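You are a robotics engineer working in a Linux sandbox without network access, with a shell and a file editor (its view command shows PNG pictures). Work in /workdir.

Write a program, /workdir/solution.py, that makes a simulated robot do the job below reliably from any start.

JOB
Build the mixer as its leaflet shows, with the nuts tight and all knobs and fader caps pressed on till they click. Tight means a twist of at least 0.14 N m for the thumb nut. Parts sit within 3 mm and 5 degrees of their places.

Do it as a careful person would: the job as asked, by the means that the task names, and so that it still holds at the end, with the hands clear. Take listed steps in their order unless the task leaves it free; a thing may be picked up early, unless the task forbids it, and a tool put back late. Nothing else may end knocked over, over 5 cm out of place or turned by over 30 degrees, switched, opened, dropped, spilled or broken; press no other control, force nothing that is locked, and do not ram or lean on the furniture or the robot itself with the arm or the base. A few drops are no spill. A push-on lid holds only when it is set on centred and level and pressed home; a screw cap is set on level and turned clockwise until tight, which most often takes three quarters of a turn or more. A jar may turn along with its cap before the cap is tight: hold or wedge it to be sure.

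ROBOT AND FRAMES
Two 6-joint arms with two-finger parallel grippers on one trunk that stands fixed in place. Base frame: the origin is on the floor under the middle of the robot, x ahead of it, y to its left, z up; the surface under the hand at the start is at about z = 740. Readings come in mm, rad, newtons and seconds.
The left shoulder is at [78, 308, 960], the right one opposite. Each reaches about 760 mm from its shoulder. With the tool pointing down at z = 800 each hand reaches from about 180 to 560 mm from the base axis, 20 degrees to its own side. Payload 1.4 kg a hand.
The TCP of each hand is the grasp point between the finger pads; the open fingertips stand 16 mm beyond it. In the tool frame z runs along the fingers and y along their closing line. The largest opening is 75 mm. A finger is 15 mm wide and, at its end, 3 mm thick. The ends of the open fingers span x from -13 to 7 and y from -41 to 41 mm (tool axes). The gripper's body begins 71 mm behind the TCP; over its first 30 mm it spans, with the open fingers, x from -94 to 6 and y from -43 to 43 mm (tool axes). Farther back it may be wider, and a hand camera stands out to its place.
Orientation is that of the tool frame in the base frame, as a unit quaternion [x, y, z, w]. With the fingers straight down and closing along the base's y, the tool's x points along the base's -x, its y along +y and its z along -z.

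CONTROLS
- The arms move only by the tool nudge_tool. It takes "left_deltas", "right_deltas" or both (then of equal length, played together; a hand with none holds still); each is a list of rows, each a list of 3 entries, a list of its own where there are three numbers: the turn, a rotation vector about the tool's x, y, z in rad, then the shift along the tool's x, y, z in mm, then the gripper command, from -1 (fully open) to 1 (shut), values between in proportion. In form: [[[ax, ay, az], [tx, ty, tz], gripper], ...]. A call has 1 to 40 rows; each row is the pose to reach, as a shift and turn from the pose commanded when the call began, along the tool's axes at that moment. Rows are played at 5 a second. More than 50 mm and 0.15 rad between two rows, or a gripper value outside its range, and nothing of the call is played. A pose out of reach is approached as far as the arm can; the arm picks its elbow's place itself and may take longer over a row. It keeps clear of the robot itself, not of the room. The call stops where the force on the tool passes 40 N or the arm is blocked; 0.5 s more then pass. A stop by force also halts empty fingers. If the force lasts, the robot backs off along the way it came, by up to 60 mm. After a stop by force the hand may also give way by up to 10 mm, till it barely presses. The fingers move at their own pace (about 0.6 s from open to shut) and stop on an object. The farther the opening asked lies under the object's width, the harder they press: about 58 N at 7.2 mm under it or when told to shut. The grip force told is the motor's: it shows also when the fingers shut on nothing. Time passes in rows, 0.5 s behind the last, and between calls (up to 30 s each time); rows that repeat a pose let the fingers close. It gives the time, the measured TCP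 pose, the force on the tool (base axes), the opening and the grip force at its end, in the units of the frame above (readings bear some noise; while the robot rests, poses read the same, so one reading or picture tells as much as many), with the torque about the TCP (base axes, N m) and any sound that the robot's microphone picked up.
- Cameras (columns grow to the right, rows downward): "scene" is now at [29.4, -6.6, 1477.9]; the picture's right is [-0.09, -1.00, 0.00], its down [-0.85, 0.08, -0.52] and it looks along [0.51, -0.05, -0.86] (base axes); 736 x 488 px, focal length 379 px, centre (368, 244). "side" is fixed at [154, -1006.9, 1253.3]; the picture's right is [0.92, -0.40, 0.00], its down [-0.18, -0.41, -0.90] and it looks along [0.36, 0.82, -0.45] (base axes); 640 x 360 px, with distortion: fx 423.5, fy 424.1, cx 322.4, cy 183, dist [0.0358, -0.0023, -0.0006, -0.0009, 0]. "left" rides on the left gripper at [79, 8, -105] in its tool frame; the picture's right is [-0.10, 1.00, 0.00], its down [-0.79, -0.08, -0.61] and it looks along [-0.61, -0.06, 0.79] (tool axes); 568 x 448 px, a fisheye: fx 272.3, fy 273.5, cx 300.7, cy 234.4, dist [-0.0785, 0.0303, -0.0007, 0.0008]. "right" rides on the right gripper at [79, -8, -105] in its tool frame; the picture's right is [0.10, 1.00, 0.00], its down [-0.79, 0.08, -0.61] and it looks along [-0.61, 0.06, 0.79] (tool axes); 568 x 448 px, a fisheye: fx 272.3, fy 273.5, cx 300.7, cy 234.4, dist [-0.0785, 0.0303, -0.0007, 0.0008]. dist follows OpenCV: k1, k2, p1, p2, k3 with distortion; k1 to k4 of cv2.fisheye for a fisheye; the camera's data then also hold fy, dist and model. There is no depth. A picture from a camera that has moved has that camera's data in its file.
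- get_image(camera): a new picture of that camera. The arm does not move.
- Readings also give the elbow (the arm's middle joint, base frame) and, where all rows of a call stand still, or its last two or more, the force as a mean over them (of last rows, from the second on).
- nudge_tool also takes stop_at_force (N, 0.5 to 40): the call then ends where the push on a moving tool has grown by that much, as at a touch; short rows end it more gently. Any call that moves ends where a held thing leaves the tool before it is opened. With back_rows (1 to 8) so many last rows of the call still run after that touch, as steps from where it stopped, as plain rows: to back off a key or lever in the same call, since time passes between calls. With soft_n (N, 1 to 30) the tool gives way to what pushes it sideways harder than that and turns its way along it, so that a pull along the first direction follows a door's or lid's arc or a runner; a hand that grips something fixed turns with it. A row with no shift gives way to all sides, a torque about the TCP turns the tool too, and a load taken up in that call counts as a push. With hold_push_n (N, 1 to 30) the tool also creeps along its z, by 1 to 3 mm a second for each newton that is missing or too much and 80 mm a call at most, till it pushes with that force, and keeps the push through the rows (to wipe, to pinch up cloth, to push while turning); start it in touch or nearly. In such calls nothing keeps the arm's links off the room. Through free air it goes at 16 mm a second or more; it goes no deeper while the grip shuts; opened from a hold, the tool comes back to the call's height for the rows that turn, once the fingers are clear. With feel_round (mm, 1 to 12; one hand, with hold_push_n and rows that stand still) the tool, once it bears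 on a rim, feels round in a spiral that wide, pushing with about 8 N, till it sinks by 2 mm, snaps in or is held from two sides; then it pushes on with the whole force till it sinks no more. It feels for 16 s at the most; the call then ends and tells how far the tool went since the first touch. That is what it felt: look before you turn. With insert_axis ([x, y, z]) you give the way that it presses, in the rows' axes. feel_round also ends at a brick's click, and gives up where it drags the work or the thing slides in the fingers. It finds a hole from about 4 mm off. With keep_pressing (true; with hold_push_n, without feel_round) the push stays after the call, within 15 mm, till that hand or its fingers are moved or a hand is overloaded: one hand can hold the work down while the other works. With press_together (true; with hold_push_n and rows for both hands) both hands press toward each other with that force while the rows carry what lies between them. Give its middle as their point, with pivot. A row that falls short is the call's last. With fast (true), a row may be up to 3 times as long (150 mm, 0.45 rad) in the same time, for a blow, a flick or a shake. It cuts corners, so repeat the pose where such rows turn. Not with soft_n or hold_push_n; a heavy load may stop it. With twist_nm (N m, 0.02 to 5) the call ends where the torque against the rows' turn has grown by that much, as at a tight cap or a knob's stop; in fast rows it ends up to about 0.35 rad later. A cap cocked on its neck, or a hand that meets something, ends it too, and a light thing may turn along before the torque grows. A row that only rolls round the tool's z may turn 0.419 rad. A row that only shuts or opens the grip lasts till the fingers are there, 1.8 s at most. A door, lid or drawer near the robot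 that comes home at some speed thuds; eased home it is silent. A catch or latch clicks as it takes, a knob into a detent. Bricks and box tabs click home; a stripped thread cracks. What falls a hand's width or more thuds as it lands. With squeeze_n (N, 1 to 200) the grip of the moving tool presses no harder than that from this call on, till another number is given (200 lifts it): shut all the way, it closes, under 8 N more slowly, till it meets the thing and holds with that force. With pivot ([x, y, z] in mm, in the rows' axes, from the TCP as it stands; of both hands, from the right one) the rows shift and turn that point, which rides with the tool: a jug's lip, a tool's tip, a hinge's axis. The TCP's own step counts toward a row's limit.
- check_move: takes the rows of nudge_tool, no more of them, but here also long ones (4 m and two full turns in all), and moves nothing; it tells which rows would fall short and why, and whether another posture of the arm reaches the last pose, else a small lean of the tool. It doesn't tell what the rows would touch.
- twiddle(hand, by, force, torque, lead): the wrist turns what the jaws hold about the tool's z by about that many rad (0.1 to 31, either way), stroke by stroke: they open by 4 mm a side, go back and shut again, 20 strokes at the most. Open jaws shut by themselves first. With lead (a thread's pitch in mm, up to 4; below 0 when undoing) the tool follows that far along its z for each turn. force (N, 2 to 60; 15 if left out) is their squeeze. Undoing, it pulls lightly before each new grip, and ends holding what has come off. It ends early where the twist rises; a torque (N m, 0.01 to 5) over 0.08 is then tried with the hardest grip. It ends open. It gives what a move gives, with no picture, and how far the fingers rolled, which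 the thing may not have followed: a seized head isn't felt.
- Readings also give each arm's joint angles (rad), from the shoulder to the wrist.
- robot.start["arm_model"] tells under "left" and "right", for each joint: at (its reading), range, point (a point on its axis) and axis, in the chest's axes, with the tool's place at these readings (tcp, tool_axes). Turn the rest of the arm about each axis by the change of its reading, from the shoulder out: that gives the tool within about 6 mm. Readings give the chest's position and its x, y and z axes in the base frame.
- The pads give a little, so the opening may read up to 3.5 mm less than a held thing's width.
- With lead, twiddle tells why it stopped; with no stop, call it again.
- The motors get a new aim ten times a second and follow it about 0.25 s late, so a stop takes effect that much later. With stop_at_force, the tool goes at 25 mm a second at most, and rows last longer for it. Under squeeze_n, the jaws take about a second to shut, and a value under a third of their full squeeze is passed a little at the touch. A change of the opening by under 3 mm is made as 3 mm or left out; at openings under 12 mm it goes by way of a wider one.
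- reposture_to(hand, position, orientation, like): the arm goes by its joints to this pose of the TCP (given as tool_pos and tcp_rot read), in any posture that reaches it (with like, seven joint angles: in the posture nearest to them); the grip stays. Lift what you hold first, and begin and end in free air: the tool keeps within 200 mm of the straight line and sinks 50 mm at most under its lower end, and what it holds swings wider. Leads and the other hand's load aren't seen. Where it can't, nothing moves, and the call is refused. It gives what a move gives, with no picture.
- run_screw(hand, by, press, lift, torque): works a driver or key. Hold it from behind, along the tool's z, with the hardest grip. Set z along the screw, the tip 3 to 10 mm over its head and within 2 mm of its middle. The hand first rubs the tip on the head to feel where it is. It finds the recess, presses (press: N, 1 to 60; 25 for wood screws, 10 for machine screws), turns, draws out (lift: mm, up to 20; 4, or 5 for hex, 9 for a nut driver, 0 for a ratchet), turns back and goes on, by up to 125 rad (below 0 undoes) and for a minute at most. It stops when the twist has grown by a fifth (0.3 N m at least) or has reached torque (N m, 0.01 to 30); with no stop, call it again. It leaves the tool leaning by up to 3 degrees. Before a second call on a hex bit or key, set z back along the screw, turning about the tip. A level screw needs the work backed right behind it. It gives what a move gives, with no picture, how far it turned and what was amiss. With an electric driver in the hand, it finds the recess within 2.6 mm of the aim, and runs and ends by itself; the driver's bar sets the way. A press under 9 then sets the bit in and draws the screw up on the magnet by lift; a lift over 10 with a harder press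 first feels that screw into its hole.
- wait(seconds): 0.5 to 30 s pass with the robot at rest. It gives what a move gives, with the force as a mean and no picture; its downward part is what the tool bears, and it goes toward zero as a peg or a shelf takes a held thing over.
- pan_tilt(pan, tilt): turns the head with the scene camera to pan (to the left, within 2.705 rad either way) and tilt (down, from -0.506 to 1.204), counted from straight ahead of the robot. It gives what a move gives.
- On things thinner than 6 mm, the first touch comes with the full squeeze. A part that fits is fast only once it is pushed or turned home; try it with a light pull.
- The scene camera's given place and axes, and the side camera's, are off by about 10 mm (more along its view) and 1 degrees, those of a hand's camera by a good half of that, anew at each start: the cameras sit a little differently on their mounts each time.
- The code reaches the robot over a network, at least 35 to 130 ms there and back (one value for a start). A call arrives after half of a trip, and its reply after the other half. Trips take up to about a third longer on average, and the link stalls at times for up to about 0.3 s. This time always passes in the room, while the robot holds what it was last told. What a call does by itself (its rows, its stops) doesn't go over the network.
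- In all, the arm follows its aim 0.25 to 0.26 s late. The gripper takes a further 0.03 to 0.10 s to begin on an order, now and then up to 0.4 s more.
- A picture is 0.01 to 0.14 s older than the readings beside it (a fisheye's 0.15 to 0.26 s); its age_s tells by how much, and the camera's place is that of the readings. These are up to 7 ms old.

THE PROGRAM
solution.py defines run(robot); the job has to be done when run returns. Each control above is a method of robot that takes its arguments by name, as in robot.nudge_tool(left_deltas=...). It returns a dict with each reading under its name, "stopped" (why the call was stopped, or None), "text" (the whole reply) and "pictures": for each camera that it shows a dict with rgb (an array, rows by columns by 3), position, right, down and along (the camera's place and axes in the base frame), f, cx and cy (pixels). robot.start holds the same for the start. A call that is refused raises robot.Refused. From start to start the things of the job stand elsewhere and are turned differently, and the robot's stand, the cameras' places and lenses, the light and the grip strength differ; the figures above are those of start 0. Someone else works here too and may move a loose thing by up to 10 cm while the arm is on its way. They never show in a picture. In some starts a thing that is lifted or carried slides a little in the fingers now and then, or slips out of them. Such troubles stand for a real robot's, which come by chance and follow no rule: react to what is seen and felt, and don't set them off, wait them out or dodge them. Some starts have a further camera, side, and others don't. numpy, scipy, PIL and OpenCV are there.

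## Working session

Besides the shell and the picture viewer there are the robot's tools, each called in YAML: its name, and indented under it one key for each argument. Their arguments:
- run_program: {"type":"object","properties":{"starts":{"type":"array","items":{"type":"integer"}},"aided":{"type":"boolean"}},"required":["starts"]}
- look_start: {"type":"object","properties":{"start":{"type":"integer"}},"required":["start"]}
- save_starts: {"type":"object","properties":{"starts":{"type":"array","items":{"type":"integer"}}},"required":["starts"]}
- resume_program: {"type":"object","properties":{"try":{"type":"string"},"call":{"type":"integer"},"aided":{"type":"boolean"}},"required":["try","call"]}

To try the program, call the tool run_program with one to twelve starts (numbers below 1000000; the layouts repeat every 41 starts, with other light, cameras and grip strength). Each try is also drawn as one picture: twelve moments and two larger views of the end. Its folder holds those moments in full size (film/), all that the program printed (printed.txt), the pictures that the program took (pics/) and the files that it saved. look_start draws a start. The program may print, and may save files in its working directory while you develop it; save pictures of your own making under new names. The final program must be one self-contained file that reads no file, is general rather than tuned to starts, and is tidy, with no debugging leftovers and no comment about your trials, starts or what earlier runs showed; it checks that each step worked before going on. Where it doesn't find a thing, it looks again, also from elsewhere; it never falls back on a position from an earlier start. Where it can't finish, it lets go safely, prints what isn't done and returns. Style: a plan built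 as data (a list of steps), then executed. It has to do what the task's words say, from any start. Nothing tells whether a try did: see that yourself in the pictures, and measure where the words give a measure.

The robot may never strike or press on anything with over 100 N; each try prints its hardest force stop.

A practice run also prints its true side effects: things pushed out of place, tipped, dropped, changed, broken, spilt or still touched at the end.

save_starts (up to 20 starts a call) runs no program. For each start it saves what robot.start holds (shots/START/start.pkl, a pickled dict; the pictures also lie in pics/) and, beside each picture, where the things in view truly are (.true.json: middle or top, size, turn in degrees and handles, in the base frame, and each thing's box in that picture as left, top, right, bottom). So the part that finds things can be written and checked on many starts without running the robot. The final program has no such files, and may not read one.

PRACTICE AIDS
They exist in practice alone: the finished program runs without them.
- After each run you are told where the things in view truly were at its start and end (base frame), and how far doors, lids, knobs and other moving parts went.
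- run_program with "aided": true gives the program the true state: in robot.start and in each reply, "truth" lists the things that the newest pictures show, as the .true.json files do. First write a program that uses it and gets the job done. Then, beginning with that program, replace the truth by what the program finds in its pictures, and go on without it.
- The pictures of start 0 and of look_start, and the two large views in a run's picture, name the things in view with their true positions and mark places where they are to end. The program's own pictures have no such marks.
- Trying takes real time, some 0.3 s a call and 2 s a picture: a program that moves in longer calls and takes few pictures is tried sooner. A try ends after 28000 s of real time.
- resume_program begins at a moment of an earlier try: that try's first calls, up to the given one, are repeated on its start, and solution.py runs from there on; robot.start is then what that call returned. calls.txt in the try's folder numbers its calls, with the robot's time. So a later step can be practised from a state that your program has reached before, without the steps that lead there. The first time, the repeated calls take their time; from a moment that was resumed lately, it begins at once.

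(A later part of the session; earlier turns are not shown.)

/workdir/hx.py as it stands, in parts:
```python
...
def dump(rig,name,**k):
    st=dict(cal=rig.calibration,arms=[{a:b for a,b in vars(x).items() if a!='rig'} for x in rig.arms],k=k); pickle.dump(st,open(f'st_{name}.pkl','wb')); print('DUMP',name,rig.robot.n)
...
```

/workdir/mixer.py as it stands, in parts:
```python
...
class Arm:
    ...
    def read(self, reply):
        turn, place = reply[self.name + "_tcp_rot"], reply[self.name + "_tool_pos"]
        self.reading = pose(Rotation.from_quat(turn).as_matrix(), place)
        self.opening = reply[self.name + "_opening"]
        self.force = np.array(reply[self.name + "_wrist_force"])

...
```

```bash
cd /workdir && awk 'length>125{print FILENAME":"FNR": "length}' src/*.py | wc -l; awk 'length>130{print FILENAME":"FNR": "$0}' src/*.py; python3 -m pyflakes mixer.py 2>&1 | head; python3 - <<'E'
import re,ast
s=open('/workdir/mixer.py').read(); t=ast.parse(s)
names=set()
for n in ast.walk(t):
    if isinstance(n,(ast.FunctionDef,ast.ClassDef)): names.add(n.name)
for n in t.body:
    if isinstance(n,ast.Assign):
        for x in ast.walk(n.targets[0]):
            if isinstance(x,ast.Name): names.add(x.id)
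print([n for n in names if len(re.findall(r'\b'+n+r'\b',s))<2])
attrs={n.attr for n in ast.walk(t) if isinstance(n,ast.Attribute) and isinstance(n.ctx,ast.Store)}
print([a for a in attrs if not any(isinstance(n,ast.Attribute) and n.attr==a and isinstance(n.ctx,ast.Load) for n in ast.walk(t))])
E
```

```text
37
src/a_geometry.py:81:     poses[..., :3, :3], poses[..., :3, 3], poses[..., 3, 3] = rotation(xs.reshape(-1, 6)[:, :3]).reshape(*xs.shape[:-1], 3, 3), xs[..., 3:], 1
src/c_models.py:64:             solids += [box(around(x + s * 6.2, 1.6), around(end * 78.9, 7.2), (CASE_FLOOR, 42.3), red if main else (200, 195, 175))
src/e_views.py:91:         return {tint: cv2.GaussianBlur(((self.masks[tint] - 0.5 * bare) * free).astype(np.float32), (0, 0), 1.5) for tint in tints}
src/f_bench.py:58:             return closed_model() + [s.at(seat.home) for seat in self.fitted if seat is not without for s in PART_MODELS[seat.kind]]
src/f_bench.py:104:             if len(distinct) < 5 and all(abs(apply(T - other, [(0, -80, 0), (0, 80, 0), (0, 0, 60)])).max() > 14 for other in distinct):
src/f_bench.py:154:                     and len(fit.outline) > 100 and lean_of(view.camera @ fit.pose) < 12 * DEG and abs((view.camera @ fit.pose)[2, 3] - TABLE) < 35]
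src/f_bench.py:224:                   if self.propped is not None and (abs(apply(inv(self.propped), part.pose[:3, 3])[:2]) < np.add(PLATE_HALF, 25)).all()]
src/g_planning.py:122:     return np.array([(x, y, 0, 1) for x in xs for y in ys if abs(x) == xs[-1] or abs(y) == ys[-1] or x in xs[::4] and y in ys[::4]])
src/g_planning.py:193:         costs = np.array([awkwardness(arm, self.bench.place("case") @ top @ holds, 30) + TILTS[:, None] / DEG for arm in self.arms])
src/g_planning.py:287:                 return min(paths, key=lambda path: len(path) + 6 * len(self.in_the_way(path, CASE_HALF, CASE_BERTH)) + 2 * overhangs(path).sum())
src/g_planning.py:293:         points = [(x, -15, PLATE_FOOT + 18) for x in (-HANDLE_X, HANDLE_X)] if closed else [(x, y, PLATE_FOOT + 2.7) for x, y in STUDS]
src/g_planning.py:312:             pairs.append((count, norm(tracks[left, 0] - tracks[right, 0]) - max(tracks[left, 0, 0], tracks[right, 0, 0]), left, right))
src/g_planning.py:388:         for hold, turn in itertools.product(lifts[np.argsort(direct)[:np.isfinite(direct).sum() * flat]], turns_between(now, seat)):
python3.13: No module named pyflakes
['run', '__len__']
[]
```

```bash
cd /workdir && cp -r src src_before_tidy && awk 'length>120{print FILENAME":"FNR": "length}' src/*.py | sed 's/src\///; s/_[a-z]*.py//' | tr '\n' ' '; python3 -m black --version; python3 -m autopep8 --version; python3 -m yapf --version
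```

```text
a:81: 142 b:82: 126 c:63: 123 c:64: 131 c:133: 121 d:147: 124 d:270: 127 e:6: 122 e:7: 129 e:45: 128 e:88: 126 e:91: 131 e:121: 126 f:10: 129 f:20: 126 f:56: 121 f:58: 132 f:66: 121 f:78: 123 f:80: 130 f:88: 129 f:89: 126 f:104: 136 f:111: 123 f:127: 129 f:130: 130 f:133: 123 f:136: 129 f:154: 147 f:192: 130 f:213: 122 f:224: 135 f:269: 126 f:275: 121 g:89: 124 g:101: 125 g:122: 132 g:157: 123 g:193: 132 g:198: 125 g:206: 129 g:219: 130 g:241: 130 g:262: 128 g:273: 127 g:275: 123 g:280: 125 g:284: 123 g:287: 145 g:292: 124 g:293: 135 g:302: 125 g:312: 135 g:334: 125 g:348: 122 g:381: 121 g:388: 132 g:390: 124 g:394: 130 g:395: 121 g:403: 129 g:413: 123 h:76: 122 h:101: 125 h:238: 121 h:266: 123 h:273: 125 h:346: 125 i:56: 123 i:81: 125 i:84: 122 i:160: 124 i:237: 123 j:5: 128 
python3.13: No module named black
python3.13: No module named autopep8
python3.13: No module named yapf
```

```bash
cd /workdir && cat > wrapl.py <<'E'
import tokenize,io,glob,ast
LIM=120
def once(s,skip):
    lines=s.split('\n'); stack=[]; cands={}
    toks=list(tokenize.generate_tokens(io.StringIO(s).readline))
    for i,t in enumerate(toks):
        r,c=t.start
        if stack and lines[r-1][:c].strip():
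            p=toks[i-1]
            pr={'for':0,'if':1.5,'else':2,'and':1,'or':1,'+':2.5}.get(t.string)
            if p.string==',' and t.string not in ')]}':
                # not the commas of a for-target
                j=i
                while toks[j].type==tokenize.NAME and toks[j].string not in('in','for') or toks[j].string==',': j+=1
                pr=None if toks[j].string=='in' else 1.2
            if pr is not None and t.type!=tokenize.COMMENT: cands.setdefault(r,[]).append((len(stack),pr,c,stack[-1]))
        if t.type==tokenize.OP and t.string in '([{': stack.append(c+1)
        if t.type==tokenize.OP and t.string in ')]}': stack.pop()
    for r,l in enumerate(lines,1):
        if len(l)>LIM and l not in skip:
            ok=[(d*3+pr-c/200,c,col) for d,pr,c,col in cands.get(r,[]) if len(l[:c].rstrip())<=LIM and col+len(l[c:])<=LIM and col<72 and len(l[c:])>12 and d<=2]
            if not ok: skip.add(l); continue
            _,c,col=min(ok); lines[r-1:r]=[l[:c].rstrip(),' '*col+l[c:]]
            return '\n'.join(lines)
    return None
for f in sorted(glob.glob('/workdir/src/*.py')):
    s=s0=open(f).read(); skip=set()
    while (n:=once(s,skip)) is not None: s=n
    assert ast.dump(ast.parse(s))==ast.dump(ast.parse(s0)); open(f,'w').write(s)
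    for l in skip: print(f[13:14],l)
E
python3 wrapl.py; diff -r src_before_tidy src | grep '^>' | cut -c3-
```

```text
a     poses[..., :3, :3], poses[..., :3, 3], poses[..., 3, 3] = rotation(xs.reshape(-1, 6)[:, :3]).reshape(*xs.shape[:-1], 3, 3), xs[..., 3:], 1
b         other.corners, other.middle, other.normals = apply(T, self.corners), apply(T, self.middle), self.normals @ T[:3, :3].T
d         """How far the gripper, its camera and the wrist's motor stay within the table's side, for one tool pose or many."""
e         """For each tint an image that is high where it shows beside a scene's things, and low where table or rack is bare."""
f                 pixels = view.pixels_of((poses @ np.c_[points, np.ones(len(points))].T)[:, :3].swapaxes(1, 2)).astype(np.float32)
f                     if fit.quality > FAIR_FIT["plate"] and len(fit.outline) > 100 and lean_of(view.camera @ fit.pose) < 40 * DEG:
g         goals = goals[(under(goals, np.add(PLATE_HALF, 18), relief) == 0).all(-1) & under(goals, PLATE_HALF, bench.table).all(-1)]
g         A fallen card is taken by a pin and stood on its foot; if no hand can do that where it lies, it is laid elsewhere.
g         relief, beyond, closed = self.bench.obstacles(["parts"]), self.bench.obstacles(["parts", "case"]), self.bench.closed
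g         return min((Transfer(Grips(arm, part.kind, part.pose, relief, 8, skews), Grips(arm, part.kind, goal, relief, lift))
g             pairs.append((count, norm(tracks[left, 0] - tracks[right, 0]) - max(tracks[left, 0, 0], tracks[right, 0, 0]), left, right))
g         if distance(now) < distance(goals).min() + slack and abs(wrap(yaw_of(now) - FACING)) < 12 * DEG and not overhangs(now):
g                         paths.append(np.vstack([glide(now, first, 0), glide(first, second, turn), glide(second, goal, 0)]))
g         """The arm and the tool poses with which shut fingers, laid on their side, bear on a far part and slide it closer."""
g         self.arm, self.cost, self.width, self.opening = start.arm, costs[tilt, k], start.widths[k], start.openings[first, k]
g         goals = goals[(under(goals, np.add(CASE_HALF, 12), relief) == 0).all(-1) & under(goals, CASE_HALF, bench.table).all(-1)]
h             arm.travel(arm.within_reach(case @ hand_pose((-20 * arm.side, -20, 150), (90 - 30 * arm.side) * DEG, 8 * DEG)))
i         """One stroke along an arc of tool poses, from its pose `first` on; gives how far it got if the twist stopped it."""
            solids.append(box(around(x + s * 4.7, 1.75), (-29.6, 29.6), (CASE_FLOOR, 12.8),
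                              red if main else (40, 40, 40)))
            solids += [box(around(x + s * 6.2, 1.6), around(end * 78.9, 7.2), (CASE_FLOOR, 42.3),
                           red if main else (200, 195, 175))
HAND_CORNERS = np.array([(x, s * y, z, 1) for x, y, z in ((-97, 46, -68), (9, 46, -68), (112, 24, -119))
                         for s in SIGNS])
            if self.move({arm: shift(z=lags[arm][2]) @ goals for arm, goals in stretches.items()}, step=14,
                         rest=2)["stopped"]:
TINTS = {"blue": (105, 165, 0.2, 9), "red": (-28, 10, 0.45, 9), "yellow": (-96, -54, 0.38, 9),
         "wood": (-62, -38, 0.4, 9),
         "green": (-165, -115, 0.35, 9), "teal": (165, 195, 0.22, 9), "pale": (-85, -25, 0.1, 0.4),
         "table": (0, 361, -1, 0.075)}
        self.masks = {name: ((hue - a) % 360 < b - a) & (c < strength) & (strength < d)
                      for name, (a, b, c, d) in TINTS.items()}
        return {tint: cv2.GaussianBlur(((self.masks[tint] - 0.5 * bare) * free).astype(np.float32), (0, 0), 1.5)
                for tint in tints}
                    [self.fingers], reaches=(5, 3, 2, 2), spacing=2.0)
                for near in [T] + [camera @ start for start in starts]]
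FAIR_FIT = {"case": 0.5, "rack": 0.52, "plate": 0.6,
            "card": 0.52}  # the least share of a thing's edges that a picture must show
        return sum(other.weight
                   for other in sightings if other.kind == part.kind and norm(other.place - part.place) < radius)
            return rack_model() + [s for k in self.racked
                                   for s in card_model(k == MAIN_SLOT, RACK_SLOTS[k], RACK_FLOOR)]
            return closed_model() + [s.at(seat.home) for seat in self.fitted if seat is not without
                                     for s in PART_MODELS[seat.kind]]
        others = [view.fingers, *view.held] + [(solids, inv(view.camera) @ T)
                                               for solids, T in self.scene(self.things())]
        scene = [([s for s in solids if not 1.1 < s.colours[0, 0] / s.colours[0, 1] < 2], T)
                 for solids, T in self.scene()]
        areas = {view: view.on_grid(images[view][board] > 0.5,
                                    25) * self.table * (norm(GRID - view.camera[:2, 3], axis=-1) < 450)
                total += cv2.remap(images[view][tint], pixels, None,
                                   cv2.INTER_LINEAR).mean(1) * (1 if tint == board else 0.4)
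            if len(distinct) < 5 and all(abs(apply(T - other, [(0, -80, 0), (0, 80, 0), (0, 0, 60)])).max() > 14
                                         for other in distinct):
        guesses += [self.place("rack") @ shift(x, 0, RACK_FLOOR)
                    for k, x in enumerate(RACK_SLOTS) if k not in self.racked]
        relief, points = self.obstacles(["plate"]), np.array([(x, y, 0) for x in range(-124, 125, 8)
                                                              for y in range(-88, 89, 8)])
            rectangles = sorted(((*view.best_rectangle("pale", PLATE_HALF, height), view) for view in views),
                                key=lambda r: -r[0])
                x, y, z = linprog((0, 0, 1), -(points + UP), -below,
                                  bounds=(None, None)).x  # the lowest plane over it all
                    and len(fit.outline) > 100 and lean_of(view.camera @ fit.pose) < 12 * DEG
                    and abs((view.camera @ fit.pose)[2, 3] - TABLE) < 35]
            reply = self.rig.move({arm: [outlook(arm, *(place + aside))]
                                   for arm, place in zip((left, right), places)}, 0, rest=3)
        riding = [(part.kind, inv(self.place("case")) @ part.pose)
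                  for part in self.parts if part.pose[2, 3] > TABLE + 30]
                  if self.propped is not None
                  and (abs(apply(inv(self.propped), part.pose[:3, 3])[:2]) < np.add(PLATE_HALF, 25)).all()]
        parts = [(PART_MODELS[part.kind], part.pose)
                 for part in self.parts if part not in without and "parts" not in without]
        for corners in sorted((apply(T, s.corners) for solids, T in scene for s in solids),
                              key=lambda c: c[:, 2].max()):
    choices = list(itertools.product(pins, (0, 180), range(-40, 41, 10),
                                     (-90, -75, -60, -48, -41, 46, 52, 60, 75, 90, 105)))
    return np.array([(x, y, 0, 1) for x in xs
                     for y in ys if abs(x) == xs[-1] or abs(y) == ys[-1] or x in xs[::4] and y in ys[::4]])
        costs = np.array([awkwardness(arm, self.bench.place("case") @ top @ holds, 30) + TILTS[:, None] / DEG
                          for arm in self.arms])
            hold = hand_pose((far_edge + beyond, 0, corners[:, 2].max()), 0,
                             tilt * DEG) @ pose(about_z(roll * DEG), (0, 0, -16))
            costs = awkwardness(arm, poses,
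                                25) + np.where(clearance(shift(z=4) @ poses, arm.opening + 14, relief) > 0, 0, np.inf)
        costs = 0.5 * np.maximum(reach, 440) + 0.1 * norm(places - part.place,
                                                          axis=-1) + 0.15 * inland - 2 * np.minimum(room, 42)
        for goal in goals[np.argsort(distance(goals)
                                     + 5 * (outside(goals, CASE_HALF, places) < CASE_BERTH).sum(-1))][:40]:
                pivots = [goal[:3, 3] + (dx, dy, 0) for dx in (0, 25, 50, 75)
                          for dy in (0, -30, 30, -60, 60)] + [now[:3, 3]]
                return min(paths, key=lambda path: len(path) + 6 * len(self.in_the_way(path, CASE_HALF, CASE_BERTH))
                           + 2 * overhangs(path).sum())
        points = [(x, -15, PLATE_FOOT + 18)
                  for x in (-HANDLE_X, HANDLE_X)] if closed else [(x, y, PLATE_FOOT + 2.7) for x, y in STUDS]
                usable = np.isfinite(awkwardness(arm, poses[:, 0],
                                                 25)) & (closed | (clearance(poses[:, 0], 22, relief) > 0))
        return np.vstack([stands]
                         + [stands @ pose(rotation([0, -s * 90 * DEG, 0]), (30 * s, 0, CARD_LYING)) for s in SIGNS])
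                          for x, s in ends for lean in range(-50, 51, 10)
                          for tilt in TILTS[::2].tolist() + [TILTS[-1]]])
        for hold, turn in itertools.product(lifts[np.argsort(direct)[:np.isfinite(direct).sum() * flat]],
                                            turns_between(now, seat)):
            if (ease(shift(z=45) @ path @ hold,
                     arm.side) > 0).all() and self.passable(path, PLATE_HALF, relief, OVER_CASE):
        clutter = (60
                   if flat else 600) * (outside(goals, PLATE_HALF, [part.place for part in bench.parts]) < 28).sum(-1)
        costs = np.hstack([holding + lifts_now,
                           awkwardness(arm, goals[:, None] @ drags, 5) + drags_now + 60]) + by_goal[:, None]
                    swept = 0 if height else 60 * len(self.in_the_way(path, PLATE_HALF,
                                                                      PLATE_BERTH)) + abs(turn) / DEG / 3
        plain = on_table(*part.place,
                         np.arctan2(out[1], out[0])) @ hand_pose((-40, 0, before[2, 3] - TABLE), 0, 30 * DEG)
        self.close_on(arm,
                      Load(part.kind, PART_MODELS[part.kind], transfer.leave, transfer.width - 4.5, transfer.width + 3))
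            fit = locate(view.picture, stray_model(self.bench.main_is_out), view.held[0][1],
                         (0.05, 0.05, 0.05, 3, 3, 3),
        others = case_model() + [s for k in self.bench.carded - {column}
                                 for s in card_model(k == 3, COLUMNS[k], CASE_FLOOR)]
            fit = locate(view.picture, plate_model(), inv(view.camera) @ arm.pose @ arm.load.pose, LOOSE,
                         [view.fingers], 25)
            view, seen, part = self.touch(arm,
                                          case @ shift(*4.5 * across + make_up) @ seat.top @ inv(arm.load.pose), case)
        fits = [Fit(view.picture, PART_MODELS[seat.kind], home, (0.005, 0.005, 0.02, 0.5, 0.5, 8), others,
                    home @ shift(z=z),
        return (inv(home) @ fit.pose)[2,
                                      3] if fit.quality > 0.45 and view.is_coloured_like(seat.kind, fit.pose) else None
            self.carry_plate(arm,
                             max(paths, key=lambda path: min(ease(path @ inv(load.pose), arm.side).min(), 0)), height)
ROLLS = (0.0, 0.8, -0.8, 0.4, -0.4, 1.2,
         -1.2)  # the wrists' favourite roll in each attempt at a step, so that no two are alike
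```

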